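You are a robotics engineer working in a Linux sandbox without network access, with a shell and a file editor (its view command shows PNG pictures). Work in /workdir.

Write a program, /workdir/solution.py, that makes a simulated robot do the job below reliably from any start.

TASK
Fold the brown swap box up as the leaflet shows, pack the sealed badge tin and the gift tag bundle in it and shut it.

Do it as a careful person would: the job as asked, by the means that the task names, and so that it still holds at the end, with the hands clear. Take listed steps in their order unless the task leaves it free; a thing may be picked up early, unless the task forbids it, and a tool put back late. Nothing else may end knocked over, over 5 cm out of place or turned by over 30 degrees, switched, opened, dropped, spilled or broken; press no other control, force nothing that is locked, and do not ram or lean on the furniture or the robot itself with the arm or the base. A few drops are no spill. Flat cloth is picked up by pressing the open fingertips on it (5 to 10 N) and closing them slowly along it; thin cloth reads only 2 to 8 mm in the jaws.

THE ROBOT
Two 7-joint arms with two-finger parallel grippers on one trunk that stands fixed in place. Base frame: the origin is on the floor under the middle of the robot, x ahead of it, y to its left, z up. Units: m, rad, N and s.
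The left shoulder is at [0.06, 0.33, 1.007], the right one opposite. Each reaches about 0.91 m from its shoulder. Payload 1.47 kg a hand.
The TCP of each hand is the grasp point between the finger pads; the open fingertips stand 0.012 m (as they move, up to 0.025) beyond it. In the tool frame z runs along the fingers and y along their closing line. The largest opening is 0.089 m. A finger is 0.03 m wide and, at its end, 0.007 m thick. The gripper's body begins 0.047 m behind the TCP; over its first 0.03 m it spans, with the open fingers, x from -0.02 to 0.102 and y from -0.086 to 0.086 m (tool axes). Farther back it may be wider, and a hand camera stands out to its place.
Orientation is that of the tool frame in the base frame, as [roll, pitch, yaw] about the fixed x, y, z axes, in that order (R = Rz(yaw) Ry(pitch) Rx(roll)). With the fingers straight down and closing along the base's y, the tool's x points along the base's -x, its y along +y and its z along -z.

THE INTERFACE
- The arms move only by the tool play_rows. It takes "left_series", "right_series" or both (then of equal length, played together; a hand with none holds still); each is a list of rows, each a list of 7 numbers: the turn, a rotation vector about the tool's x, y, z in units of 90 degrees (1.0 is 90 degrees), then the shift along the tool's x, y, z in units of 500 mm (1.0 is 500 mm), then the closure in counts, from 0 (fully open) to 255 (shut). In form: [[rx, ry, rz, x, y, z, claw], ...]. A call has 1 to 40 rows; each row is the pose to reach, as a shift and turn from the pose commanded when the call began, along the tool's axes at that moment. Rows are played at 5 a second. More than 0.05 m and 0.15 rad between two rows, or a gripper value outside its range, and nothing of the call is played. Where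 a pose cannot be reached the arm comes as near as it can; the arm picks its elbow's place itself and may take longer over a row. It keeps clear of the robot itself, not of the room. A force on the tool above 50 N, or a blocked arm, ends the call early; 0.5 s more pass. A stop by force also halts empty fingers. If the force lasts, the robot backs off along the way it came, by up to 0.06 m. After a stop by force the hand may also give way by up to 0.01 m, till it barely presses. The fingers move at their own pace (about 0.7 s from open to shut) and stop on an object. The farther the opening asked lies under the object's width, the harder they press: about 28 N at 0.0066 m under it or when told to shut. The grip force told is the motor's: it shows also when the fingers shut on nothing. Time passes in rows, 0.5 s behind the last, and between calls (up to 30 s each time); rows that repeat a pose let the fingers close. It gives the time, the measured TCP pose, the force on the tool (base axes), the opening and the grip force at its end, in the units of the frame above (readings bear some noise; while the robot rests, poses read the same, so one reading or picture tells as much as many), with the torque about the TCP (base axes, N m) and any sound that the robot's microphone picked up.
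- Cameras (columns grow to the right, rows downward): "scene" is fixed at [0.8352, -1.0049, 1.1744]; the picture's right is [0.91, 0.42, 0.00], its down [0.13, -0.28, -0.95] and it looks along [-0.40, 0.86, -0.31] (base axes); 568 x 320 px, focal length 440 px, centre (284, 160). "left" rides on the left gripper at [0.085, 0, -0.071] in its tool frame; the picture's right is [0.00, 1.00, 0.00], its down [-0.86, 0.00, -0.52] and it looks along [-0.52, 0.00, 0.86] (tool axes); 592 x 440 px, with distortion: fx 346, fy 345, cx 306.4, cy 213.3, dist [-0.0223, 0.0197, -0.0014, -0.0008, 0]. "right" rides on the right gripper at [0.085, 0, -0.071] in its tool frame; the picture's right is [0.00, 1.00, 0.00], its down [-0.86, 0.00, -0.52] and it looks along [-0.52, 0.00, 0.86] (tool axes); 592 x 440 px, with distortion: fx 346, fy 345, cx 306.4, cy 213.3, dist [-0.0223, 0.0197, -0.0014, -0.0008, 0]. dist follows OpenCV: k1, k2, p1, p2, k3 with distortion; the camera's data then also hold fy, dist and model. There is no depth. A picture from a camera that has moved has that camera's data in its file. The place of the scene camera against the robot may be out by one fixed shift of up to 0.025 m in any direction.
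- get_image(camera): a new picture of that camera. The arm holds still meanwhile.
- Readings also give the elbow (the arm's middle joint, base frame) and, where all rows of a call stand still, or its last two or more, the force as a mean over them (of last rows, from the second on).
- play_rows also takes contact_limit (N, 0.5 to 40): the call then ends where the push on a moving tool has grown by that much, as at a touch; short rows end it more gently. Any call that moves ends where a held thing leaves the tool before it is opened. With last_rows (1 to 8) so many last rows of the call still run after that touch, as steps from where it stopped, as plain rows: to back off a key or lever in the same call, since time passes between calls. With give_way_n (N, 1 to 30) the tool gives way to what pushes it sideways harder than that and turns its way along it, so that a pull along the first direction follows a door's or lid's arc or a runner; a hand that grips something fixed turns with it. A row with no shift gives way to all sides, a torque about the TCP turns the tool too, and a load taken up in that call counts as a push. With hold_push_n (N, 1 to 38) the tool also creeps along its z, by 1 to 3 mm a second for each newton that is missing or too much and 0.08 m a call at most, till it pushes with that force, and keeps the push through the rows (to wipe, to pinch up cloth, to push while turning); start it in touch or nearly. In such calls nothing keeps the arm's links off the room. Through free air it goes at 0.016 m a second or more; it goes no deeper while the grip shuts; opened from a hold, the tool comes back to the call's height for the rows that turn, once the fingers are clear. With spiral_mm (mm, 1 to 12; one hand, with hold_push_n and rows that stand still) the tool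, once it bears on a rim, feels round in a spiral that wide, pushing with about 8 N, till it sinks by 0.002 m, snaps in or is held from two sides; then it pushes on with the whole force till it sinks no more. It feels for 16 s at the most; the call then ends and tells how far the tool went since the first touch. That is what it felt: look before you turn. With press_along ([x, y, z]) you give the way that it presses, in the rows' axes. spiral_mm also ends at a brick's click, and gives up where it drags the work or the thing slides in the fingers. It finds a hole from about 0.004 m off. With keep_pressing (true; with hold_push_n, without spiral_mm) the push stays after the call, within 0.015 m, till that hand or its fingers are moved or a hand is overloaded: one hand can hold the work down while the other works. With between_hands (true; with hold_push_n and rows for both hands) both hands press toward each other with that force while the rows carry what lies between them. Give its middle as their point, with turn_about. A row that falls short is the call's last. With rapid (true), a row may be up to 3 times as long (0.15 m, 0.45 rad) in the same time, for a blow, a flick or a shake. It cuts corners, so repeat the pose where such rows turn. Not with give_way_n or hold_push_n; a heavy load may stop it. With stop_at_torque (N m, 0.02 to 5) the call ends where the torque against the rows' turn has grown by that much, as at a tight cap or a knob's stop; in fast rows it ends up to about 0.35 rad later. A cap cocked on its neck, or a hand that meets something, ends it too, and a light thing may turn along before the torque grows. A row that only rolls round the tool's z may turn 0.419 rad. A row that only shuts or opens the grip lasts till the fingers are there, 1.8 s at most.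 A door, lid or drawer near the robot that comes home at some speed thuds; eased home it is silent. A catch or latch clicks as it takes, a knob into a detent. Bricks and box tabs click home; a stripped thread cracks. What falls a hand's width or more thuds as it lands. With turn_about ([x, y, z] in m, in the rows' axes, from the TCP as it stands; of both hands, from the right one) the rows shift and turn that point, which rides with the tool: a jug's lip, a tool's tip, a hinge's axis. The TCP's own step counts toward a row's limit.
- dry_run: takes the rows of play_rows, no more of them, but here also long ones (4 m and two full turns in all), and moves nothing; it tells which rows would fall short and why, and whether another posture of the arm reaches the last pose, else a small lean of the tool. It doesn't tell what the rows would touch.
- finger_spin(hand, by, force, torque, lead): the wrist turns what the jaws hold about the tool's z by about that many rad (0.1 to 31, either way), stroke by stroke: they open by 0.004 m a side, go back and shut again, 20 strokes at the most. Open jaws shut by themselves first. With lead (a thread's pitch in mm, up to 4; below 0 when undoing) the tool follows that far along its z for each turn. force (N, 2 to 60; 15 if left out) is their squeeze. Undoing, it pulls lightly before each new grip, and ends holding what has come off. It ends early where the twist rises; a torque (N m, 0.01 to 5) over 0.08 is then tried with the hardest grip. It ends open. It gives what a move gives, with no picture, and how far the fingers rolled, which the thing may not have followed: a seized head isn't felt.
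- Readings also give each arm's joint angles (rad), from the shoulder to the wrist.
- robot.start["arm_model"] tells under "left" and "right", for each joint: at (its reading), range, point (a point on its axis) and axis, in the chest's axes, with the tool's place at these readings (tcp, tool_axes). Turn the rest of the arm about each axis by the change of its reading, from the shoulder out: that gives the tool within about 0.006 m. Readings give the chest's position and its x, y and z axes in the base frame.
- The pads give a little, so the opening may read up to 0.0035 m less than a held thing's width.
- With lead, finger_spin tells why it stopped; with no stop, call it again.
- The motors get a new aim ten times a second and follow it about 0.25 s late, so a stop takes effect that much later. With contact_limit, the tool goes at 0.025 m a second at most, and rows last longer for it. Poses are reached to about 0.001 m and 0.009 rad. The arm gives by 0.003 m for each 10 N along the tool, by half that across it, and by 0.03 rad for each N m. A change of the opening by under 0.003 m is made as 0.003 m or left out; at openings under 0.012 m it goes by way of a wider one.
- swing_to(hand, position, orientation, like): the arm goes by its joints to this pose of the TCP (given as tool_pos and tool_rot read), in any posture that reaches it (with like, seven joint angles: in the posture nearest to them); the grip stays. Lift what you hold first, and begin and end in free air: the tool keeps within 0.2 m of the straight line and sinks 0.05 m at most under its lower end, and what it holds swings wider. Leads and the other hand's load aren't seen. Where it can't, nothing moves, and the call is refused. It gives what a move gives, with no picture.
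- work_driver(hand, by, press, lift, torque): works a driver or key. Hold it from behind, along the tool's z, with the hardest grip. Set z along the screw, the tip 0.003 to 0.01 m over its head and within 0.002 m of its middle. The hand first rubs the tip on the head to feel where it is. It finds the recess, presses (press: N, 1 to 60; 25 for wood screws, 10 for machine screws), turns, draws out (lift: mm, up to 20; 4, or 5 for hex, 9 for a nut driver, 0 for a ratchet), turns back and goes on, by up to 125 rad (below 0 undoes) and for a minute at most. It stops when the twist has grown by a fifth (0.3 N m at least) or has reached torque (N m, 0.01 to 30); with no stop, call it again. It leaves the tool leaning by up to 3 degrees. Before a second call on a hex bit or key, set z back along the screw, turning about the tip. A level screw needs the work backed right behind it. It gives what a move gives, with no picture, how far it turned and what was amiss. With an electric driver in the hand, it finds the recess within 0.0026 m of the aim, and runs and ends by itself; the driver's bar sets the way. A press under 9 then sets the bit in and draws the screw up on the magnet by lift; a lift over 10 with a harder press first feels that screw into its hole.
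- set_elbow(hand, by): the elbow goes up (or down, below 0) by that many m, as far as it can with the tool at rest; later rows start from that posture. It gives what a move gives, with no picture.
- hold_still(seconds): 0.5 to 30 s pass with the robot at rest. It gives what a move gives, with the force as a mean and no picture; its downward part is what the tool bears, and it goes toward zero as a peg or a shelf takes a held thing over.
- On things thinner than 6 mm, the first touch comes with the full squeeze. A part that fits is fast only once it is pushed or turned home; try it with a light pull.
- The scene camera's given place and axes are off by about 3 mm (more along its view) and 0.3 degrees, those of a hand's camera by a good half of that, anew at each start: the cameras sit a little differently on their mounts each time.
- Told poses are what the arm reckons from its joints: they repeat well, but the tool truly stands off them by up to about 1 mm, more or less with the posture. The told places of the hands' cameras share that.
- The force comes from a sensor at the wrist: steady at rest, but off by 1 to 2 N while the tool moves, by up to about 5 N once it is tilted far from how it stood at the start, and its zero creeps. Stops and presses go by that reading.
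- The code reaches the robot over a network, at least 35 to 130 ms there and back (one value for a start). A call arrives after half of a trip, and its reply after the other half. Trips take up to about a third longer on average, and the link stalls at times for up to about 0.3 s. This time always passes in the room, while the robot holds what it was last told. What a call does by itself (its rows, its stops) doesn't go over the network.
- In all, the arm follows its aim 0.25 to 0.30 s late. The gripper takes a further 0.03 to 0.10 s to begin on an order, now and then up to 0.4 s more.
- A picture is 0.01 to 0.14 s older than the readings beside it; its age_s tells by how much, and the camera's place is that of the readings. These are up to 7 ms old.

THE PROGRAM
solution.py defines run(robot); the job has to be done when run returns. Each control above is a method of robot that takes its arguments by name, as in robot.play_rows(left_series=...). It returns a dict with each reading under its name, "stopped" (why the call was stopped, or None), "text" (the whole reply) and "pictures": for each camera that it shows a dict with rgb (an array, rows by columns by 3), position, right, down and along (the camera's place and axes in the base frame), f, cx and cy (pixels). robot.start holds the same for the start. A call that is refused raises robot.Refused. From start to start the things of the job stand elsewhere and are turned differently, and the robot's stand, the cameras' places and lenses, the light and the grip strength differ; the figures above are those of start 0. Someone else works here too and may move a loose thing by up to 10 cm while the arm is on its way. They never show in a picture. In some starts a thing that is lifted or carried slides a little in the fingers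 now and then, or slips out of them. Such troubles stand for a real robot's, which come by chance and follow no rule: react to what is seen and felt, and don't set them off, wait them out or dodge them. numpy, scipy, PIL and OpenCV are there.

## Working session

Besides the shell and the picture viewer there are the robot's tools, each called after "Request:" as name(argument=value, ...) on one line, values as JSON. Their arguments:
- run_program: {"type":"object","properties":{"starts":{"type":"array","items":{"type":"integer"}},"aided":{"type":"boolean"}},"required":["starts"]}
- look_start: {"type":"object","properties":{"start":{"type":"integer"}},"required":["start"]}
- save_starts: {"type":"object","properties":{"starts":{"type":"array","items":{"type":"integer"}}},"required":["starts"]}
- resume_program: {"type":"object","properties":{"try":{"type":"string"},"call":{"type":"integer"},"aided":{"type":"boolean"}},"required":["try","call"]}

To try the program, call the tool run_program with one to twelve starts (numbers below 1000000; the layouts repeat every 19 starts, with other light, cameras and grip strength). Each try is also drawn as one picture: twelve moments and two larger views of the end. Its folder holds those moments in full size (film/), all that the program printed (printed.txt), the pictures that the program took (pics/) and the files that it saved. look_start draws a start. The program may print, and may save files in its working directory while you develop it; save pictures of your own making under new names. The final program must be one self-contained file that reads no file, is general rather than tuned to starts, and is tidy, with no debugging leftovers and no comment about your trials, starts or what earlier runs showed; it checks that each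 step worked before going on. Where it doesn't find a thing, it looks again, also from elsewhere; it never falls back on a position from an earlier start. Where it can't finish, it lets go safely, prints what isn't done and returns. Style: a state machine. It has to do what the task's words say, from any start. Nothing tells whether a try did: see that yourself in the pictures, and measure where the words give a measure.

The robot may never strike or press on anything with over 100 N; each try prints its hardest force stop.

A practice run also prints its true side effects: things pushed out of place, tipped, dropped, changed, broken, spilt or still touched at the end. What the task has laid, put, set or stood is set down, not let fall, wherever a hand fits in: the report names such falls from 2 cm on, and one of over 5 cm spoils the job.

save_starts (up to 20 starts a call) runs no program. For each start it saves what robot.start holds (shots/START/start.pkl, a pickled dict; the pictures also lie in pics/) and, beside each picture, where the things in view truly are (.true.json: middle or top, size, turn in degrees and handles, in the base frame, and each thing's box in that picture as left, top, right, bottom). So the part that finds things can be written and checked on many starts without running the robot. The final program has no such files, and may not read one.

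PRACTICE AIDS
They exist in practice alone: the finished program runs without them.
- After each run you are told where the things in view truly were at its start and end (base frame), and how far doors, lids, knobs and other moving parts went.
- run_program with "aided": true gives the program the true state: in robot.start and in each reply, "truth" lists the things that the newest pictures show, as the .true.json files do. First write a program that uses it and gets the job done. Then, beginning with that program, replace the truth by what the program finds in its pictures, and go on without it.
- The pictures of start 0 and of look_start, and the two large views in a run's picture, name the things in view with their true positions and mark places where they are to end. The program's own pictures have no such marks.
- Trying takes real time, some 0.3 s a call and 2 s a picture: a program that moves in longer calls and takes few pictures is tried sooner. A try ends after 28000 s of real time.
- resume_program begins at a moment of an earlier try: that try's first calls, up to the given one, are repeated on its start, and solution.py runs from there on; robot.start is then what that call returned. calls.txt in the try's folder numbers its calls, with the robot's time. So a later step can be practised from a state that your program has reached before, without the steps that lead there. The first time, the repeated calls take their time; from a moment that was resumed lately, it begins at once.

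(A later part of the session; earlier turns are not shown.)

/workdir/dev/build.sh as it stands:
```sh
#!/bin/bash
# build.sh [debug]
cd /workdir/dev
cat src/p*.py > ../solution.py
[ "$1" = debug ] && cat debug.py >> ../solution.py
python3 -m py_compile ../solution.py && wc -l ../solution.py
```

```bash
cd /workdir/dev; cat src/p7*.py
```

```text
# ---------------------------------------------------------------- seeing and moving at the table

POSE_SLACK = {"x": 0.012, "y": 0.012, "yaw": 4}


class Bench:
    """What is known of the table, and the moves that all steps share."""

    def __init__(self, robot):
        self.rig, self.eyes, self.planner = Rig(robot), Eyes(), Planner(None)
        self.box = None
        self.things = {}
        self.fixed = {"rim"}
        self.busy, self.parked = set(), set()

    def obstacles(self, hand):
        """The other arm, at its work or parked, as balls."""
        pose = self.rig.pose(other(hand)) if other(hand) in self.busy else park_ways(other(hand))[0].legs["park"][0]
        return arm_balls(other(hand), [pose])[0] + [0, 0, 0, ARMS_APART]

    def choose(self, plan, frame, obstacles=(), limit=60):
        cost, chosen = self.planner.choose(plan, frame, obstacles)
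        if cost > limit:
            raise Trouble("there is no room for this move")
        return chosen

    def raised(self, hand, pose):
        """The pose drawn up clear of the box, and a little toward its shoulder to spare its reach."""
        top = self.box.cloud(CORNERS)[:, 2].max() + 0.06 if self.box else 0
        rise = max(0, top - pose.p[2], TABLE_Z + 0.14 - pose.p[2])
        return pose._replace(p=pose.p + rise * (Z + 0.25 * unit(across(SHOULDER[hand] - pose.p, Z))))

    def fly(self, hand, pose):
        """Go through free air to above a pose."""
        self.park(other(hand))
        self.swing(hand, self.raised(hand, pose))
        self.parked.discard(hand)

    def swing(self, hand, pose):
        aim = self.rig.aim[hand]
        clear = self.raised(hand, aim)
        if clear.p[2] > aim.p[2] + 0.005:
            self.rig.go(hand, shifted(aim, min(60, (clear.p[2] - aim.p[2]) * 1000) * Z), clear)
        try:
            self.rig.swing(hand, pose)
        except OutOfReach:
            self.rig.swing(hand, halfway(hand, self.rig.aim[hand], pose))
            self.rig.swing(hand, pose)
        if abs(self.rig.aim[hand].width - pose.width) > 3:
            self.rig.grip(hand, pose.width)

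    def park(self, hand):
        if hand not in self.parked | self.busy:
            self.swing(hand, self.choose(park_ways(hand), BASE, self.obstacles(hand), np.inf).legs["park"][0])
            self.parked.add(hand)

    def picture(self, hand, target, aside=0, **options):
        """Look at a point from the side of the hand's shoulder."""
        toward = SHOULDER[hand] - target
        azimuth = np.degrees(np.arctan2(toward[1], toward[0])) + aside
        ways = view_ways(hand, target * 1000, azimuth, self.box.axes[:, 0], **options)
        for _ in range(4):
            way = self.choose(ways, BASE, self.obstacles(hand), np.inf)
            with contextlib.suppress(OutOfReach):
                self.fly(hand, way.legs["view"][0])
                return self.rig.view(hand)
            ways = [w for w in ways if norm(w.p[0] - way.p[0]) > 0.05]
        raise Trouble(f"the {hand} hand finds no place to look from")

    def middle(self):
        cloud = self.box.cloud(CORNERS)
        return (cloud.min(0) + cloud.max(0)) / 2 * [0.6, 0.6, 1] + self.box.origin * [0.4, 0.4, 0]

    def measure(self, views, creases, guesses=()):
        """Find the box anew, and the angles of the creases named, each among the angles given for it.

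        guesses are other sets of angles that the box may have instead of the expected ones.
        """
        for reach, twist in ((0.024, 6), (0.13, 40)):
            fits = []
            for box in (self.box, *map(self.box.but, guesses)):
                box = self.eyes.search(views, box, reach, box["yaw"] + np.arange(-twist, twist + 1, 2))
                for name, angles in creases.items():
                    box = self.eyes.scan(views, box, name, angles)
                bent = [n for n in HINGES if (n in creases or box[n] > 8) and n not in self.fixed]
                fits.append(self.eyes.fit(views, box, {**POSE_SLACK, **dict.fromkeys(bent, 6)}))
            box, match, _ = max(fits, key=lambda fit: fit[1])
            if match > 0.65:
                self.box = box
                return
        raise Trouble("the box does not look as it should")

    def glance(self, hand, creases=None):
        self.measure([self.picture(hand, self.middle())], creases or {})

    def expect(self, angles):
        self.box = self.box.but(angles)

    def leg(self, way, name):
        return [in_base(self.box, pose) for pose in way.legs[name]]

    def follow(self, way, name, step=30, **options):
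        return self.rig.go(way.hand, *self.leg(way, name), step=step, **options)

    def approach(self, way, name, step=30):
        """Come down to a leg from free air, after seeing that the box is still there."""
        first, *rest = self.leg(way, name)
        self.fly(way.hand, first)
        if not self.busy and self.eyes.agreement(self.rig.view(way.hand), self.box) < 0.6:
            raise Trouble("the box is not where it was")
        self.rig.go(way.hand, first)
        self.rig.go(way.hand, *rest, step=step)

    def hold(self, way, force):
        """Press the box down and keep it so."""
        self.approach(way, "over")
        self.follow(way, "down", 2, contact_limit=3)
        self.busy.add(way.hand)
        self.rig.press(way.hand, force, 10, keep_pressing=True)

    def let_up(self, hand):
        self.rig.unload(hand, 40 * Z)
        self.busy.discard(hand)

    def pinch(self, hand, least, most):
        width = self.rig.grip(hand, 0)
        if not least <= width <= most:
            raise Trouble(f"the fingers shut to {width:.1f} mm, so they missed the card")

    def grip_wall(self, way):
        self.approach(way, "enter")
        self.busy.add(way.hand)
        self.follow(way, "grip")
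        self.pinch(way.hand, way.thick - 2.2, way.thick + 4)

    def release_wall(self, hand):
        self.rig.grip(hand, 35)
        self.let_up(hand)

    def lift_edge(self, way, force, top):
        """Push on a flat panel's edge toward its crease, and raise it by friction."""
        rig, hand, outward = self.rig, way.hand, self.box.axes @ way.outward
        self.approach(way, "beside")
        self.follow(way, "touch", 2, contact_limit=5)
        rig.press(hand, 4, 3)
        rig.go(hand, shifted(rig.aim[hand], -6 * outward))
        rig.press(hand, force, 4, unit(-outward - 0.1 * Z))
        rig.press(hand, force, 4, -outward)
        low, angle = rig.aim[hand].p[2], 0
        for _ in range(20):
            slope = angle + np.degrees(2.25 / way.length)
            ahead, along = Z * cosd(slope) - outward * sind(slope), -outward * cosd(slope) - Z * sind(slope)
            rig.push(hand, force, along, [shifted(rig.aim[hand], 4.5 * ahead)], step=1.5)
            angle = np.degrees(np.arcsin(np.clip((rig.aim[hand].p[2] - low) * 1000 / way.length, -1, 1)))
            if angle >= top or -rig.force(hand) @ along < force / 2:
                break
        rig.unload(hand, outward * (way.length * (1 - cosd(angle)) + 20) + 8 * Z)
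        return angle

    def withdraw(self, hand):
        """Let go of whatever the hand is at, and draw back along the fingers or else as the arm can."""
        rig = self.rig
        rig.sync(hand)
        self.busy.discard(hand)
        if 1.5 < rig.pose(hand).width < 65:
            rig.grip(hand, rig.pose(hand).width + 22)
        if self.raised(hand, rig.aim[hand]).p[2] > rig.aim[hand].p[2] + 0.01:
            homeward = unit(across(SHOULDER[hand] - rig.aim[hand].p, Z))
            for by in (10 * Z - 45 * rig.aim[hand].R[:, 2], 50 * Z, 30 * Z + 50 * homeward):
                with contextlib.suppress(OutOfReach):
                    rig.unload(hand, by)
                    return


# ---------------------------------------------------------------- the folding steps

def span(low, high, step=6):
    return np.arange(low, high + 1, step)


def fold_side(bench, plan, s):
    (hold, way), name = plan, sided("side", s)
    bench.hold(hold, 28)
    bench.glance(way.hand)
    if bench.box[name] < 14:
        bench.expect({name: 0.44 * bench.lift_edge(way, 13, 48)})
        bench.glance(way.hand, creases={name: span(0, 40, 4)})
        if bench.box[name] < 10:
            raise Trouble("the side's edge did not rise")
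    bench.approach(way, "enter", 10)
    bench.follow(way, "sweep")
    bench.expect({name: 68})
    bench.follow(way, "return")
    bench.let_up(hold.hand)


def fold_ears(bench, plan, end):
    hold, *ways = plan
    bench.hold(hold, 12)
    bench.glance(ways[0].hand)
    for s, way in zip(SIDES, ways):
        name = sided("front ear" if end == FRONT else "back ear", s)
        if bench.box[name] < 60:
            bench.approach(way, "enter")
            bench.follow(way, "sweep")
            bench.expect({name: 80})
            bench.follow(way, "leave")
    bench.let_up(hold.hand)


def lift_front(bench, plan):
    hold, way = plan
    bench.hold(hold, 28)
    bench.glance(way.hand)
    if bench.box["inner"] + bench.box["rim"] + bench.box["front"] < 25:
        bench.expect({"inner": 0.55 * bench.lift_edge(way, 14, 55), "rim": 4, "front": 2})
        bench.glance(way.hand, creases={"inner": span(0, 60)})
        if bench.box["inner"] + bench.box["rim"] + bench.box["front"] < 18:
            raise Trouble("the inner wall's edge did not rise")
    bench.approach(way, "enter", 8)
    bench.follow(way, "grip")
    bench.pinch(way.hand, 0.8, 6)
    bench.follow(way, "swing")
    bench.expect({"front": 44, "rim": 3, "inner": 30})
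    bench.follow(way, "leave")
    bench.let_up(hold.hand)


LOCKED = {"front": 90, "rim": 86, "inner": 94, "side-": 88, "side+": 88, "front ear-": 90, "front ear+": 90}


def lock_front(bench, plan):
    upright, rim, (roll, tab), _ = plan
    rig, front, back = bench.rig, roll.hand, upright.hand
    bench.approach(upright, "over")
    bench.busy.add(back)
    bench.follow(upright, "down", 4)
    rig.press(back, 10, keep_pressing=True)
    if abs(rig.aim[back].p[2] - bench.leg(upright, "down")[-1].p[2]) > 0.007:
        raise Trouble("the fingers slipped off the back ears")
    bench.expect({"side-": 92, "side+": 92, "back ear-": 90, "back ear+": 90})
    bench.glance(front)
    bench.approach(rim, "enter")
    bench.follow(rim, "raise", 5)
    bench.follow(rim, "bend", 2)
    bench.follow(rim, "leave")
    bench.expect({"rim": 24})
    bench.glance(front, creases={"front": span(20, 80), "inner": span(10, 90)})
    bench.approach(roll, "enter")
    bench.follow(roll, "roll", 5)
    bench.busy.add(front)
    bench.follow(roll, "pinch", 5)
    bench.expect({**LOCKED, "back ear-": 78, "back ear+": 78})
    rig.unload(back, 40 * Z)
    bench.follow(tab, "over")
    bench.follow(tab, "down", 3)
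    rig.press(back, 20, keep_pressing=True)
    bench.pinch(front, 6.5, 13)
    rig.grip(front, 30)
    bench.let_up(back)
    bench.let_up(front)


def seat_front(bench, way):
    bench.hold(way, 26)
    bench.let_up(way.hand)
    bench.fixed.update(LOCKED)


def raise_back(bench, plan):
    grip, way = plan
    rig, front = bench.rig, grip.hand
    bench.grip_wall(grip)
    bench.glance(way.hand)
    level, pivot = rig.aim[front], bench.box.to_base([0, -78, 0])

    def tipped(angle):
        R = turn(bench.box.axes[:, 0], angle)
        return Pose(pivot + R @ (level.p - pivot), R @ level.R, 0)

    rig.go(front, *map(tipped, (4, 8, 12)))
    bench.approach(way, "enter")
    rig.play({front: [tipped(a) for a in (8, 4, 0, 0)], way.hand: bench.leg(way, "take")})
    bench.follow(way, "swing")
    bench.expect({"back": 38, "lid": 8})
    bench.follow(way, "leave")
    bench.park(way.hand)
    bench.release_wall(front)


def fold_wing(bench, plan, s):
    (grip, twist, squeeze), name = plan, sided("wing", s)
    hand = twist.hand
    bench.grip_wall(grip)
    if bench.box[name] < 40:
        bench.glance(hand)
        bench.approach(twist, "enter")
        bench.follow(twist, "grip")
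        bench.pinch(hand, 0.8, 6)
        bench.follow(twist, "twist")
        bench.expect({name: 58})
        bench.follow(twist, "leave")
    bench.glance(hand)
    bench.approach(squeeze, "enter")
    bench.follow(squeeze, "fold", 5)
    bench.follow(squeeze, "grip")
    bench.pinch(hand, 2, 12)
    bench.expect({name: 92})
    bench.follow(squeeze, "leave")
    bench.park(hand)
    bench.release_wall(grip.hand)


def fold_flap(bench, plan):
    grip, way = plan
    bench.grip_wall(grip)
    bench.glance(way.hand)
    bench.approach(way, "enter")
    bench.follow(way, "grip")
    bench.pinch(way.hand, 0.8, 6)
    bench.follow(way, "twist")
    bench.expect({"flap": 48})
    bench.follow(way, "leave")
    bench.park(way.hand)
    bench.release_wall(grip.hand)


SHUT = {"back": 88, "lid": 92, "flap": 84, "back ear-": 90, "back ear+": 90}


def shut_lid(bench, plan):
    hold, lid, blade = plan
    rig, front = bench.rig, hold.hand
    bench.hold(hold, 10)
    bench.glance(lid.hand)
    bench.approach(lid, "enter")
    bench.busy.add(lid.hand)
    bench.follow(lid, "raise")
    bench.follow(lid, "lower", 5)
    rig.unload(front, bench.box.axes @ [0, -5, 20])
    rig.go(front, shifted(rig.aim[front], bench.box.axes @ [0, -50, 0]))
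    bench.follow(blade, "enter")
    bench.follow(blade, "push", 4)
    bench.follow(lid, "tuck", 3)
    bench.follow(blade, "leave")
    bench.follow(lid, "shut", 3)
    bench.expect(SHUT)
    bench.follow(lid, "leave", 8)
    bench.busy.clear()
```

```bash
cd /workdir/dev; cat src/p8*.py; cat debug.py
```

```text
# ---------------------------------------------------------------- the job

Step = namedtuple("Step", "name plan work creases done")


def steps():
    """The leaflet's steps, then the packing and the shutting. done tells from the box whether a step holds."""
    def side(s):
        name = sided("side", s)
        return Step(f"fold the {'right' if s > 0 else 'left'} side up", partial(side_plan, s=s), partial(fold_side, s=s),
                    {name: span(0, 96)}, lambda box: box[name] > 50)

    def ears(end, name):
        names = [sided(name, s) for s in SIDES]
        return Step(f"fold the {name}s in", partial(ears_plan, end=end), partial(fold_ears, end=end),
                    {n: span(0, 90, 10) for n in names}, lambda box: all(box[n] > 60 for n in names))

    def wing(s):
        name = sided("wing", s)
        return Step(f"fold the {'right' if s > 0 else 'left'} wing", partial(wing_plan, s=s), partial(fold_wing, s=s),
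                    {name: span(0, 102)}, lambda box: box[name] > 78)

    return [
        side(-1), side(1), ears(FRONT, "front ear"), ears(BACK, "back ear"),
        Step("raise the front wall", front_plan, lift_front, {"front": span(0, 66), "inner": span(0, 66)},
             lambda box: box["front"] > 25),
        Step("roll the inner wall in", lock_plan, lock_front, {"front": span(24, 90), "inner": span(10, 94)},
             lambda box: box["front"] > 80 and box["inner"] > 80),
        Step("press the tabs home", lambda hands, box: seat_plan(hands[FRONT]), seat_front, {}, None),
        Step("raise the back wall", back_plan, raise_back, {"back": span(0, 60, 4), "lid": span(0, 40, 4)},
             lambda box: box["back"] > 24),
        wing(-1), wing(1),
        Step("fold the flap", flap_plan, fold_flap, {"flap": span(0, 90)}, lambda box: box["flap"] > 30),
        Step("pack the tags", None, "tags", {}, None),
        Step("pack the tin", None, "tin", {}, None),
        Step("shut the lid", shut_plan, shut_lid, {"back": span(28, 88), "lid": span(2, 92)},
             lambda box: box["back"] + box["lid"] > 172),
    ]


class State(enum.Enum):
    SURVEY = enum.auto()
    ARRANGE = enum.auto()
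    WORK = enum.auto()
    INSPECT = enum.auto()
    RECOVER = enum.auto()
    FINISH = enum.auto()
    END = enum.auto()


class Job(Bench):
    """Each state is a method that returns the next state."""

    MOST_TROUBLES = 5

    def __init__(self, robot):
        super().__init__(robot)
        self.todo = steps()
        self.hands, self.heading, self.slot_side = {}, 0, 1
        self.troubles = self.moves = 0
        self.before, self.finished = None, False
        self.carrying = None
        self.packed = set()
        self.shunned = []

    def run(self):
        state = State.SURVEY
        while state is not State.END:
            try:
                state = getattr(self, state.name.lower())()
            except Trouble as trouble:
                self.troubles += 1
                if isinstance(trouble, OutOfReach) and state is State.WORK:
                    self.shunned.append(self.box)
                print(f"Trying to {self.todo[0].name if self.todo else 'finish'}: {trouble}")
                state = State.RECOVER

    def overview(self):
        views = []
        for hand in HANDS:
            side = np.sign(SHOULDER[hand][1])
            self.parked.add(other(hand))
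            self.fly(hand, camera_at(np.array([330, side * 360, 1310]), np.array([630, side * 220, 735]), -X))
            views.append(self.rig.view(hand))
        self.parked.clear()
        return views

    def spot_things(self, views, kinds):
        for kind in kinds:
            self.things[kind] = spot_thing(self.eyes, views, kind) or self.things.get(kind)
        self.things = {kind: thing for kind, thing in self.things.items() if thing}

    def survey(self):
        views = self.overview()
        box = self.eyes.search(views, Box(0.55, -0.1), 0.45, np.arange(0, 360, 5))
        self.box, match, _ = self.eyes.fit(views, box, POSE_SLACK)
        if match < 0.5:
            self.box = None
            raise Trouble("the blank is not to be seen")
        self.spot_things(views, KINDS)
        self.planner = Planner(Room(self.eyes, views, self.box, self.things.values()))
        for hand in HANDS:
            views += [self.picture(hand, self.middle(), aside, distance=410, tilt=22) for aside in (-50, 50)]
        self.box, match, _ = self.eyes.fit(views, self.box, POSE_SLACK, calibrate=True)
        self.spot_things(views, KINDS)
        self.planner = Planner(Room(self.eyes, views, self.box, self.things.values()))
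        self.heading = 0 if cosd(self.box["yaw"]) > 0 else 180
        self.hands = dict(zip((BACK, FRONT), HANDS[::-1] if self.heading else HANDS))
        return State.ARRANGE

    def loose(self):
        return [thing for kind, thing in self.things.items() if kind not in self.packed]

    def support(self):
        """The points of the box that have to lie over the table."""
        names = ["floor"] + [n for n in ("side-", "side+", "front", "inner") if self.box[n] < 25]
        return np.vstack([CORNERS[name] for name in names]) * [1, 1, 0]

    def arrange(self):
        """Make room for the next step: put the things aside and slide the box to where the arms work well."""
        step = self.todo[0]
        if step.plan is None or self.moves >= 4:
            return State.WORK
        plans = [s.plan(self.hands, self.box) for s in self.todo if s.plan]
        goal = self.planner.place(self.box, plans, self.support(), self.loose(), self.heading, self.shunned)
        swept = np.vstack([box.cloud() for box in between(self.box, goal or self.box)])
        for thing in self.loose():
            bother = (self.planner.choose(plans[0], goal or self.box, thing.balls)[0]
                      - self.planner.choose(plans[0], goal or self.box)[0])
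            if thing.gap(swept) < 0.02 or bother > 2:
                self.moves += 1
                self.put_aside(thing.kind, swept)
                return State.INSPECT
        if not goal:
            return State.WORK
        self.moves += 1
        (self.slide if max(self.box["side-"], self.box["side+"]) > 50 else self.drag)(goal)
        return State.INSPECT

    def drag(self, goal):
        """Slide the blank with both hands pressing on it, far enough apart to turn it."""
        options = []
        for hand in HANDS:
            rated = [(self.planner.choose(way, BASE)[0], way) for way in drag_ways(hand, self.box, goal)]
            options.append([(cost, way, arm_balls(hand, way.legs["slide"][::4])[..., :3])
                            for cost, way in sorted(rated, key=lambda r: r[0])[:50]])

        def cost(pair):
            (cost_a, a, balls_a), (cost_b, b, balls_b) = pair
            return (cost_a + cost_b + excess(-norm(a.spot - b.spot), -260, 35)
                    + excess(-arms_gap(balls_a, balls_b).min(), -0.06, 0.008))

        pair = min(itertools.product(*options), key=cost)
        if cost(pair) > 100:
            raise Trouble("the hands cannot both reach the blank")
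        rig, paths = self.rig, {way.hand: way.legs["slide"] for _, way, _ in pair}
        for hand, path in paths.items():
            self.fly(hand, path[0])
            self.busy.add(hand)
            rig.go(hand, shifted(path[0], 8 * Z))
            rig.go(hand, shifted(path[0], -12 * Z), step=3, contact_limit=4)
            paths[hand] = [pose._replace(p=pose.p + rig.aim[hand].p - path[0].p) for pose in path[:1] * 4 + path]
        rig.play(paths, step=12, spin=5, hold_push_n=7)
        self.box = goal
        for hand in HANDS:
            self.let_up(hand)

    def slide(self, goal):
        way = self.choose(slide_ways(self.box, goal), BASE)
        self.grip_wall(way.grip)
        self.rig.go(way.hand, *way.legs["slide"], step=15, spin=5)
        self.box = goal
        self.release_wall(way.hand)

    def work(self):
        step = self.todo[0]
        self.before = {name: self.box[name] for name in HINGES}
        if step.plan:
            loose = np.vstack([np.zeros((0, 4))] + [thing.balls for thing in self.loose()])
            step.work(self, self.choose(step.plan(self.hands, self.box), self.box, loose, 200))
        else:
            self.pack(step.work)
        self.finished = True
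        return State.INSPECT

    def inspect(self):
        """Look at the box with both hands off it, and go on to the next step if this one holds."""
        step = self.todo[0]
        views = [self.picture(hand, self.middle()) for hand in sorted(HANDS, key=lambda h: h in self.parked)]
        self.measure(views, *((step.creases, [self.before]) if self.before else ({},)))
        self.spot_things(views, KINDS)
        finished, self.finished, self.before = self.finished, False, None
        if step.plan is None:
            held = self.is_packed(step.work)
        else:
            held = step.done(self.box) if step.done else finished
        if held:
            self.todo.pop(0)
            self.troubles, self.moves, self.shunned = 0, 0, []
        elif finished and step.plan:
            self.troubles += 1
            print(f"The try to {step.name} did not hold.")
        if not self.todo or self.troubles > self.MOST_TROUBLES:
            return State.FINISH
        return State.ARRANGE

    def recover(self):
        if self.troubles > self.MOST_TROUBLES + 3:
            return State.FINISH
        if self.carrying:
            self.set_down(self.carrying)
        for hand in sorted(HANDS, key=lambda h: h in self.busy):
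            with contextlib.suppress(Trouble):
                self.withdraw(hand)
        if self.troubles > self.MOST_TROUBLES or not self.todo:
            return State.FINISH
        return State.INSPECT if self.hands else State.SURVEY

    def finish(self):
        for hand in HANDS:
            with contextlib.suppress(Trouble):
                self.park(hand)
        if self.todo:
            print("Not done: " + "; ".join(step.name for step in self.todo) + ".")
        else:
            print("The box is folded, packed and shut.")
        return State.END

    # the tin and the tags

    def is_packed(self, kind):
        thing = self.things.get(kind)
        inside = thing and (np.abs(self.box.to_box(thing.balls[:, :3])[:, :2]) + thing.balls[:, 3:] * 1000
                            < (72, 68)).all()
        (self.packed.add if inside else self.packed.discard)(kind)
        return inside

    def locate(self, kind):
        """Where a thing lies now; if it is not where it was, it is looked for all over the table."""
        if kind not in self.things:
            self.spot_things(self.overview(), [kind])
        for hand, x, y in (("left", 0.5, 0.3), ("right", 0.5, -0.3), ("left", 0.75, 0.1), ("right", 0.75, -0.2),
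                           ("right", 0.55, -0.6), ("left", 0.55, 0.55)):
            if kind not in self.things:
                self.spot_things([self.picture(hand, np.array([x, y, TABLE_Z]), distance=500, tilt=35)], [kind])
        if kind not in self.things:
            raise Trouble(f"the {kind} cannot be seen")
        return self.things[kind]

    def around(self, kind):
        return np.vstack([box_balls(self.box)] + [t.balls for k, t in self.things.items() if k != kind])

    def best_transfer(self, kind, goals, penalties, tilts, obstacles):
        """The cheapest grasp that suits both the thing and one of its goals: cost, way, the thing's frame, goal."""
        thing = self.locate(kind)
        starts = [thing._replace(yaw=thing.yaw + a) for a in range(0, 360, 180 if kind == "tags" else 15)]
        options = []
        for hand, tilt in itertools.product(HANDS, tilts):
            way = grasp_way(hand, kind, tilt)
            pick = self.planner.cost(way, *frames(starts), self.around(kind))
            put = self.planner.cost(way, *frames(goals), obstacles) + penalties - way.bias
            options.append((pick.min() + put.min(), way, starts[pick.argmin()], goals[put.argmin()]))
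        return min(options, key=lambda option: option[0])

    def put_aside(self, kind, keep_clear):
        """Set a thing down on bare table, away from the box but handy for packing."""
        thing, room = self.locate(kind), self.planner.room
        spots = np.mgrid[0.26:0.76:0.025, -0.6:0.6:0.025, TABLE_Z:TABLE_Z + 0.001:1].reshape(3, -1).T
        spots = spots[(room.on_table(spots) > 0.07) & (room.clearance(spots + 0.02 * Z) > 0.075)]
        taken = np.vstack([keep_clear[::9]] + [t.balls[:, :3] for k, t in self.things.items() if k != kind])
        gap = norm((spots[:, None] - taken)[..., :2]).min(1)
        reach = np.min([norm((spots - SHOULDER[hand])[:, :2]) for hand in HANDS], 0)
        penalty = (excess(-gap, -0.14, 0.025) + excess(-gap, -0.08, 0.005) + excess(reach, 0.58, 0.03)
                   + 8 * norm(spots - thing.origin) + 4 * norm(spots - self.box.origin))
        best = np.argsort(penalty)[:40]
        if not len(best):
            raise Trouble("there is no bare place on the table")
        yaws = np.arange(0, 360, 30)
        goals = [Thing(kind, spots[i], yaw) for i in best for yaw in yaws]
        self.transfer(*self.best_transfer(kind, goals, np.repeat(penalty[best], len(yaws)), (0, -15, 15, 30, 45, 58), ()))

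    def pack(self, kind):
        if not self.packed:
            self.slot_side = 1 if self.box.to_box(self.locate("tags").origin - self.locate("tin").origin
                                                  + self.box.origin)[0] > 0 else -1
        option = self.best_transfer(kind, slots(kind, self.box, self.slot_side), 0, (0, -12, 12), ())
        if option[0] > 12 and self.moves < 2:
            self.moves += 1
            self.put_aside(kind, self.box.cloud())
        else:
            self.transfer(*option)

    def sight(self, hand, thing, floor_z):
        """The thing as the hand's camera shows it now, turned as near as can be to how it was thought to lie."""
        seen = spot_thing(self.eyes, [self.rig.view(hand)], thing.kind, floor_z)
        twist = seen and (wrap(2 * (seen.yaw - thing.yaw)) / 2 if thing.kind == "tags" else 0)
        return seen and seen._replace(yaw=thing.yaw + twist)

    def transfer(self, cost, way, thing, goal):
        rig, hand, kind, width = self.rig, way.hand, thing.kind, KINDS[thing.kind].width
        if cost > 80:
            raise Trouble(f"the {kind} cannot be reached")
        self.fly(hand, in_base(thing, way.legs["over"][0]))
        rig.go(hand, in_base(thing, way.legs["over"][0]))
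        seen = self.sight(hand, thing, thing.origin[2])
        if not seen:
            del self.things[kind]
            raise Trouble(f"the {kind} is gone from its place")
        self.things[kind] = seen
        if norm(seen.origin - thing.origin) > 0.02 or abs(seen.yaw - thing.yaw) > 15:
            return
        above = in_base(seen, shifted(way.legs["down"][0], 22 * Z))
        rig.go(hand, above)
        if rig.go(hand, in_base(seen, way.legs["down"][0]), step=5, contact_limit=6) and (
                above.p[2] - rig.aim[hand].p[2] < 0.016):
            raise Trouble(f"the fingers landed on something beside the {kind}")
        if abs(rig.grip(hand, width - 7) - (width - 1.5)) > 3.5:
            raise Trouble(f"the fingers missed the {kind}")
        self.carrying = hand
        path = self.choose(carry_ways(way, seen, goal, self.box, self.planner.room), BASE, limit=np.inf)
        rig.go(hand, *[pose._replace(width=width - 7) for pose in path.legs["carry"]], step=20, spin=6, carrying=True)
        held = self.sight(hand, goal, path.heights[-1])
        if held and norm((held.origin - goal.origin)[:2]) < 0.04:
            p, R, w = rig.aim[hand]
            twist = turn(Z, goal.yaw - held.yaw)
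            rig.go(hand, Pose(goal.origin * [1, 1, 0] + held.origin * Z + twist @ (p - held.origin), twist @ R, w),
                   carrying=True)
        if rig.pose(hand).width < width - 5.5:
            raise Trouble(f"the {kind} slipped out")
        rig.go(hand, shifted(rig.aim[hand], (goal.origin[2] + 0.018 - path.heights[-1]) * 1000 * Z), step=12, carrying=True)
        self.things[kind] = goal
        self.set_down(hand)

    def set_down(self, hand):
        """Lower what the hand carries until it rests, then let go."""
        rig, self.carrying = self.rig, None
        if rig.pose(hand).width > rig.aim[hand].width + 2:
            rig.go(hand, shifted(rig.aim[hand], (TABLE_Z + 0.008 - rig.aim[hand].p[2]) * 1000 * Z), step=3, contact_limit=4)
            rig.grip(hand, rig.pose(hand).width + 14)
        self.let_up(hand)


def frames(things):
    return np.array([t.origin for t in things]), turn(Z, [t.yaw for t in things])


def run(robot):
    Job(robot).run()


# ================= DEBUG (never part of the final program)
import json, pickle, time, os, traceback
RESUME = None
NAME={'left side':'side-','right side':'side+','left front ear':'front ear-','right front ear':'front ear+','left back ear':'back ear-','right back ear':'back ear+','front wall':'front','wall top':'rim','inner wall':'inner','back wall':'back','lid':'lid','left lid wing':'wing-','right lid wing':'wing+','lid flap':'flap'}
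SH={'side-':'S-','side+':'S+','front ear-':'FE-','front ear+':'FE+','back ear-':'BE-','back ear+':'BE+','front':'FW','rim':'WT','inner':'IW','back':'BW','lid':'LID','wing-':'W-','wing+':'W+','flap':'FL'}
class D: calls=0; pics=0; T={}; shown={}; job=None; clock=0; match=0
def truebox():
    T=D.T
    if 'brown swap box' not in T: return None
    b=T['brown swap box']; c=np.array(b['centre']); a=np.radians(b['yaw'])
    loc={'left side':(-76.5,0),'right side':(76.5,0),'front wall':(0,-76.5),'back wall':(0,76.5)}
    A=[(0,0)];B=[c[:2]]
    for n,l in loc.items():
        if 'brown swap box '+n in D.now: A.append(l);B.append(T['brown swap box '+n]['pivot'][:2])
    A=np.array(A)/1000;B=np.array(B); ma=A.mean(0);mb=B.mean(0)
    if len(A)>=4:
        a0=A-ma;b0=B-mb; a2=np.arctan2((a0[:,0]*b0[:,1]-a0[:,1]*b0[:,0]).sum(),(a0*b0).sum()); a+=0.5*((a2-a+np.pi)%(2*np.pi)-np.pi)
    o=mb-turn(Z,np.degrees(a))[:2,:2]@ma
    return Box(o[0],o[1],np.degrees(a),**{v:T['brown swap box '+k]['now'] for k,v in NAME.items() if 'brown swap box '+k in T})
def changed():
    tb=truebox()
    if tb is None: return ''
    o=[]
    for n in SH:
        if abs(tb[n]-D.shown.get(n,0))>2.5: o.append(f'{SH[n]}={tb[n]:.0f}'); D.shown[n]=tb[n]
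    if D.job.box is not None:
        e=tb.to_box(D.job.box.origin); y=wrap(D.job.box['yaw']-tb['yaw'])
        if norm(e[:2])>2 or abs(y)>1.5: o.append(f'off({e[0]:.0f},{e[1]:.0f},{y:.0f})')
    return ' '.join(o)
def log(*a): print(f'[{D.calls}]',*a,flush=True)
def patch(cls,name):
    def deco(f):
        old=getattr(cls,name); setattr(cls,name,lambda self,*a,**k: f(old,self,*a,**k))
    return deco
@patch(Rig,'call')
def _(old,self,control,**k):
    r=old(self,control,**k); D.calls+=1; D.clock=r.get('clock',D.clock)
    if r.get('truth'): D.now={t['name']:t for t in r['truth']}; D.T.update(D.now)
    for l in r['text'].splitlines():
        if 'heard' in l or 'out of reach' in l: log('   *',l[:160])
    if r.get('stopped') and 'as much as' not in r['stopped']: log('   !!',r['stopped'][:140])
    return r
@patch(Rig,'view')
def _(old,self,hand):
    v=old(self,hand); D.pics+=1; v.index=D.pics; v.call=D.calls; v.arm=arm_balls(other(hand),[self.pose(other(hand))])[0].tolist(); return v
@patch(Eyes,'fit')
def _(old,self,*a,**k):
    r=old(self,*a,**k); D.match=r[1]; D.sd=r[2]; return r
@patch(Eyes,'agreement')
def _(old,self,*a,**k):
    r=old(self,*a,**k)
    if r<0.93: log(f'   agreement {r:.2f}')
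    return r
@patch(Bench,'measure')
def _(old,self,views,creases,guesses=()):
    prior=self.box; t=time.process_time()
    try: old(self,views,creases,guesses)
    finally:
        tb=truebox(); b=self.box
        with open('measures.jsonl','a') as f: f.write(json.dumps({'call':D.calls,'views':[(v.index,v.hand,v.call) for v in views],'prior':prior.state,'guesses':list(guesses),'arms':[v.arm for v in views],'creases':{k:[float(x) for x in v] for k,v in creases.items()},'fixed':list(self.fixed),'truth':tb and tb.state,'got':b.state,'error':{h:e.tolist() for h,e in self.eyes.error.items()}},default=float)+'\n')
        if tb:
            e=tb.to_box(b.origin)
            log(f"  see {'+'.join(v.hand[0]+str(v.index) for v in views)} m={D.match:.2f} err({e[0]:.1f},{e[1]:.1f},{wrap(b['yaw']-tb['yaw']):.1f})",*[f'{SH[n]} {b[n]:.0f}/{tb[n]:.0f}' for n in SH if n in creases or abs(b[n]-tb[n])>7])
        else: log(f"  see {'+'.join(v.hand[0]+str(v.index) for v in views)} m={D.match:.2f} ({b['x']:.3f},{b['y']:.3f},{b['yaw']:.0f})",*[f'{SH[n]} {b[n]:.0f}' for n in creases])
def force(self,h): return np.round(self.rig.force(h)@self.box.axes).astype(int).tolist()
@patch(Bench,'follow')
def _(old,self,way,name,*a,**k):
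    r=old(self,way,name,*a,**k); c=changed(); f=force(self,way.hand)
    if c or norm(np.array(f))>8: log('   ',way.hand[0],name,f,c)
    return r
@patch(Bench,'lift_edge')
def _(old,self,way,*a):
    r=old(self,way,*a); log('    edge',round(r),changed()); return r
@patch(Bench,'pinch')
def _(old,self,hand,*a):
    try: old(self,hand,*a)
    finally: log(f'    pinch {self.rig.pose(hand).width:.1f}',changed())
def flat(p): return [p] if isinstance(p,Way) else [w for q in p for w in flat(q)]
def explain(pl,plan,frame,obs=()):
    c,ch=pl.choose(plan,frame,obs); o=[]
    for i,w in enumerate(flat(ch)):
        t=pl.strains(w,frame.origin[None],frame.axes[None],obs); t={k:round(float(v[0])) for k,v in t.items() if v[0]>1.5}
        if t: o.append(f"{i}{w.hand[0]}:{list(w.legs)[min(1,len(w.legs)-1)]}"+str(t).replace("'",''))
    return c,' '.join(o)
@patch(Bench,'choose')
def _(old,self,plan,frame,obstacles=(),limit=60):
    r=old(self,plan,frame,obstacles,np.inf); c,why=explain(self.planner,r,frame,obstacles)
    if c>5: log(f'    cost {c:.0f}',why)
    if c>limit: raise Trouble('there is no room for this move')
    return r
def things_err(self):
    o=[]
    for k,n in (('tags','gift tag bundle'),('tin','sealed badge tin')):
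        if k in self.things and n in D.T:
            t=self.things[k]; e=(t.origin-D.T[n]['centre'])*1000
            if norm(e[:2])>4 or D.T[n]['tilt']>5: o.append(f"{k} err({e[0]:.0f},{e[1]:.0f}) tilt {D.T[n]['tilt']}")
        elif k not in self.things: o.append(k+' unknown')
    return o
for _n in ('drag','slide'):
    @patch(Job,_n)
    def _(old,self,goal,n=_n):
        b=self.box; log(f"  {n} ({b['x']:.3f},{b['y']:.3f},{b['yaw']:.0f}) -> ({goal['x']:.3f},{goal['y']:.3f},{goal['yaw']:.0f})"); old(self,goal)
@patch(Job,'transfer')
def _(old,self,cost,way,thing,goal):
    log(f'  transfer {thing.kind} {way.hand} tilt {way.tilt} cost {cost:.1f} {np.round(thing.origin[:2],3)} {thing.yaw:.0f} -> {np.round(goal.origin[:2],3)} {goal.yaw:.0f}')
    old(self,cost,way,thing,goal); log('    done',*things_err(self))
@patch(Rig,'press')
def _(old,self,hand,force,*a,**k):
    p=self.aim[hand].p; old(self,hand,force,*a,**k)
    if k.get('keep_pressing'):
        c=changed(); dz=(self.aim[hand].p-p)[2]*1000
        if abs(dz)>4 or '=' in c: log(f'    press {force} dz {dz:.1f} Fz {self.force(hand)[2]:.0f}',c)
KEEP=('hands','heading','slot_side','troubles','moves','before','finished','carrying','packed','busy','parked','fixed')
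def dump(self,state):
    if self.box is None or not self.hands: return
    if not os.path.exists('room.pkl'): pickle.dump({k:(v.astype(np.float16) if v.ndim==3 else v) for k,v in self.planner.room.__dict__.items()},open('room.pkl','wb'))
    d={k:getattr(self,k) for k in KEEP if hasattr(self,k)}
    d.update(state=state,todo=len(self.todo),box=self.box.state,things={k:tuple(t) for k,t in self.things.items()},error=self.eyes.error,aim={h:tuple(p) for h,p in self.rig.aim.items()},T=D.T,shown=D.shown,pics=D.pics,clicks=self.rig.clicks)
    pickle.dump(d,open(f'job_{D.calls}.pkl','wb'))
for _n in ('survey','arrange','work','inspect','recover','finish'):
    @patch(Job,_n)
    def _(old,self,n=_n):
        if n in ('arrange','inspect'): dump(self,n)
        if n=='work': log(f'== {self.todo[0].name}  t={D.clock:.0f}',*things_err(self))
        if n in ('recover','finish'): log('==',n,changed())
        t=time.process_time(); r=old(self)
        if n=='survey':
            b=self.box; tb=truebox(); log(f"survey m={D.match:.2f} ({b['x']:.3f},{b['y']:.3f},{b['yaw']:.0f})",tb and np.round(tb.to_box(b.origin)[:2],1),*things_err(self))
        if n=='finish' and truebox(): tb=truebox(); log('final',*[f'{SH[n]}={tb[n]:.0f}' for n in SH],f't={D.clock:.0f}')
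        return r
def run(robot):
    job=D.job=Job(robot); D.now={t['name']:t for t in robot.start.get('truth') or []}; D.T.update(D.now)
    if not RESUME: return job.run()
    folder,call=RESUME; d=pickle.load(open(f'/workdir/runs/{folder}/job_{call}.pkl','rb')); D.calls=call
    room=Room.__new__(Room); room.__dict__.update({k:(v.astype(float) if v.ndim==3 else v) for k,v in pickle.load(open(f'/workdir/runs/{folder}/room.pkl','rb')).items()})
    job.planner=Planner(room); job.todo=job.todo[-d['todo']:]; job.box=Box(**d['box']); job.things={k:Thing(*t) for k,t in d['things'].items()}
    job.eyes.error=d['error']; job.rig.aim={h:Pose(*p) for h,p in d['aim'].items()}; job.rig.clicks=d['clicks']; D.T={**d['T'],**D.T}; D.shown=d['shown']; D.pics=d['pics']
    for k in KEEP:
        if k in d: setattr(job,k,d[k])
    json.dump({'pics':D.pics},open('first.json','w'))
    if 'experiment' in globals(): return experiment(job)
    job.survey=lambda: State[d['state'].upper()]
    job.run()
```

```bash
cd /workdir/dev; ./build.sh debug; (python3 mock.py 058_start16 > /tmp/m16.txt 2>&1 &) ; python3 mock.py 058_start8 > /tmp/m8.txt 2>&1; sleep 5; tail -n 45 /tmp/m16.txt | cut -c1-170; echo ------; tail -n 45 /tmp/m8.txt | cut -c1-170
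```

```text
2113 ../solution.py
######### 16
[8] survey m=0.99 (0.437,-0.283,191) None
[8]   transfer tags right tilt 0 cost 7.0 [ 0.617 -0.182] 268 -> [ 0.285 -0.6  ] 150
[20]     done
[25]   drag (0.437,-0.283,191) -> (0.480,-0.290,187)
[44] == fold the left side up  t=77
[69]     edge 53 
[87]   slide (0.480,-0.290,187) -> (0.480,-0.305,236)
[101] == fold the right side up  t=159
[125]     edge 53 
[143]   slide (0.480,-0.305,236) -> (0.480,-0.290,187)
[157] == fold the front ears in  t=240
[185] == fold the back ears in  t=289
[213]   slide (0.480,-0.290,187) -> (0.420,-0.275,180)
[227] == raise the front wall  t=356
[253]     edge 57 
[273] == roll the inner wall in  t=420
[310] == press the tabs home  t=483
------
######### 8
[8] survey m=0.99 (0.525,0.101,321) None
[8]   transfer tags left tilt 0 cost 5.4 [0.622 0.255] 129 -> [ 0.51 -0.2 ] 0
[22]     done
[27]   drag (0.525,0.101,321) -> (0.525,0.115,7)
[47] == fold the left side up  t=87
[72]     edge 53 
[90] == fold the right side up  t=150
[114]     edge 53 
[132] == fold the front ears in  t=212
[160] == fold the back ears in  t=260
[187] == raise the front wall  t=307
[213]     edge 57 
[233] == roll the inner wall in  t=372
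[271] == press the tabs home  t=436
[282]   slide (0.525,0.115,7) -> (0.555,0.070,14)
[296] == raise the back wall  t=471
[321] == fold the left wing  t=508
[358] == fold the right wing  t=566
[395] == fold the flap  t=625
[421] == pack the tags  t=661
[421]   transfer tags right tilt 0 cost 0.0 [ 0.51 -0.2 ] 0 -> [0.528 0.063] 14
[434]     done
[439] == pack the tin  t=692
[439]   transfer tin right tilt -12 cost 5.9 [ 0.79  -0.113] 78 -> [0.585 0.079] 104
[446]     cost 6 0r:carry{reach: 4}
[452]     done
[457] == shut the lid  t=722
[485] == finish 
The box is folded, packed and shut.
cpu 34.66065573692322
```

```bash
sleep 15; tail -n 22 /tmp/m16.txt | cut -c1-170
```

```text
[185] == fold the back ears in  t=289
[213]   slide (0.480,-0.290,187) -> (0.420,-0.275,180)
[227] == raise the front wall  t=356
[253]     edge 57 
[273] == roll the inner wall in  t=420
[310] == press the tabs home  t=483
[322]   slide (0.420,-0.275,180) -> (0.510,-0.275,180)
[336] == raise the back wall  t=519
[361]   slide (0.510,-0.275,180) -> (0.480,-0.260,159)
[375] == fold the left wing  t=574
[411] == fold the right wing  t=631
[448] == fold the flap  t=690
[474] == pack the tags  t=726
[474]   transfer tags right tilt 0 cost 0.0 [ 0.285 -0.6  ] 150 -> [ 0.454 -0.25 ] 159
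[486]     done
[491] == pack the tin  t=756
[491]   transfer tin right tilt -12 cost 0.8 [ 0.685 -0.619] 339 -> [ 0.508 -0.273] 249
[504]     done
[509] == shut the lid  t=788
[536] == finish 
The box is folded, packed and shut.
cpu 51.27754068374634
```

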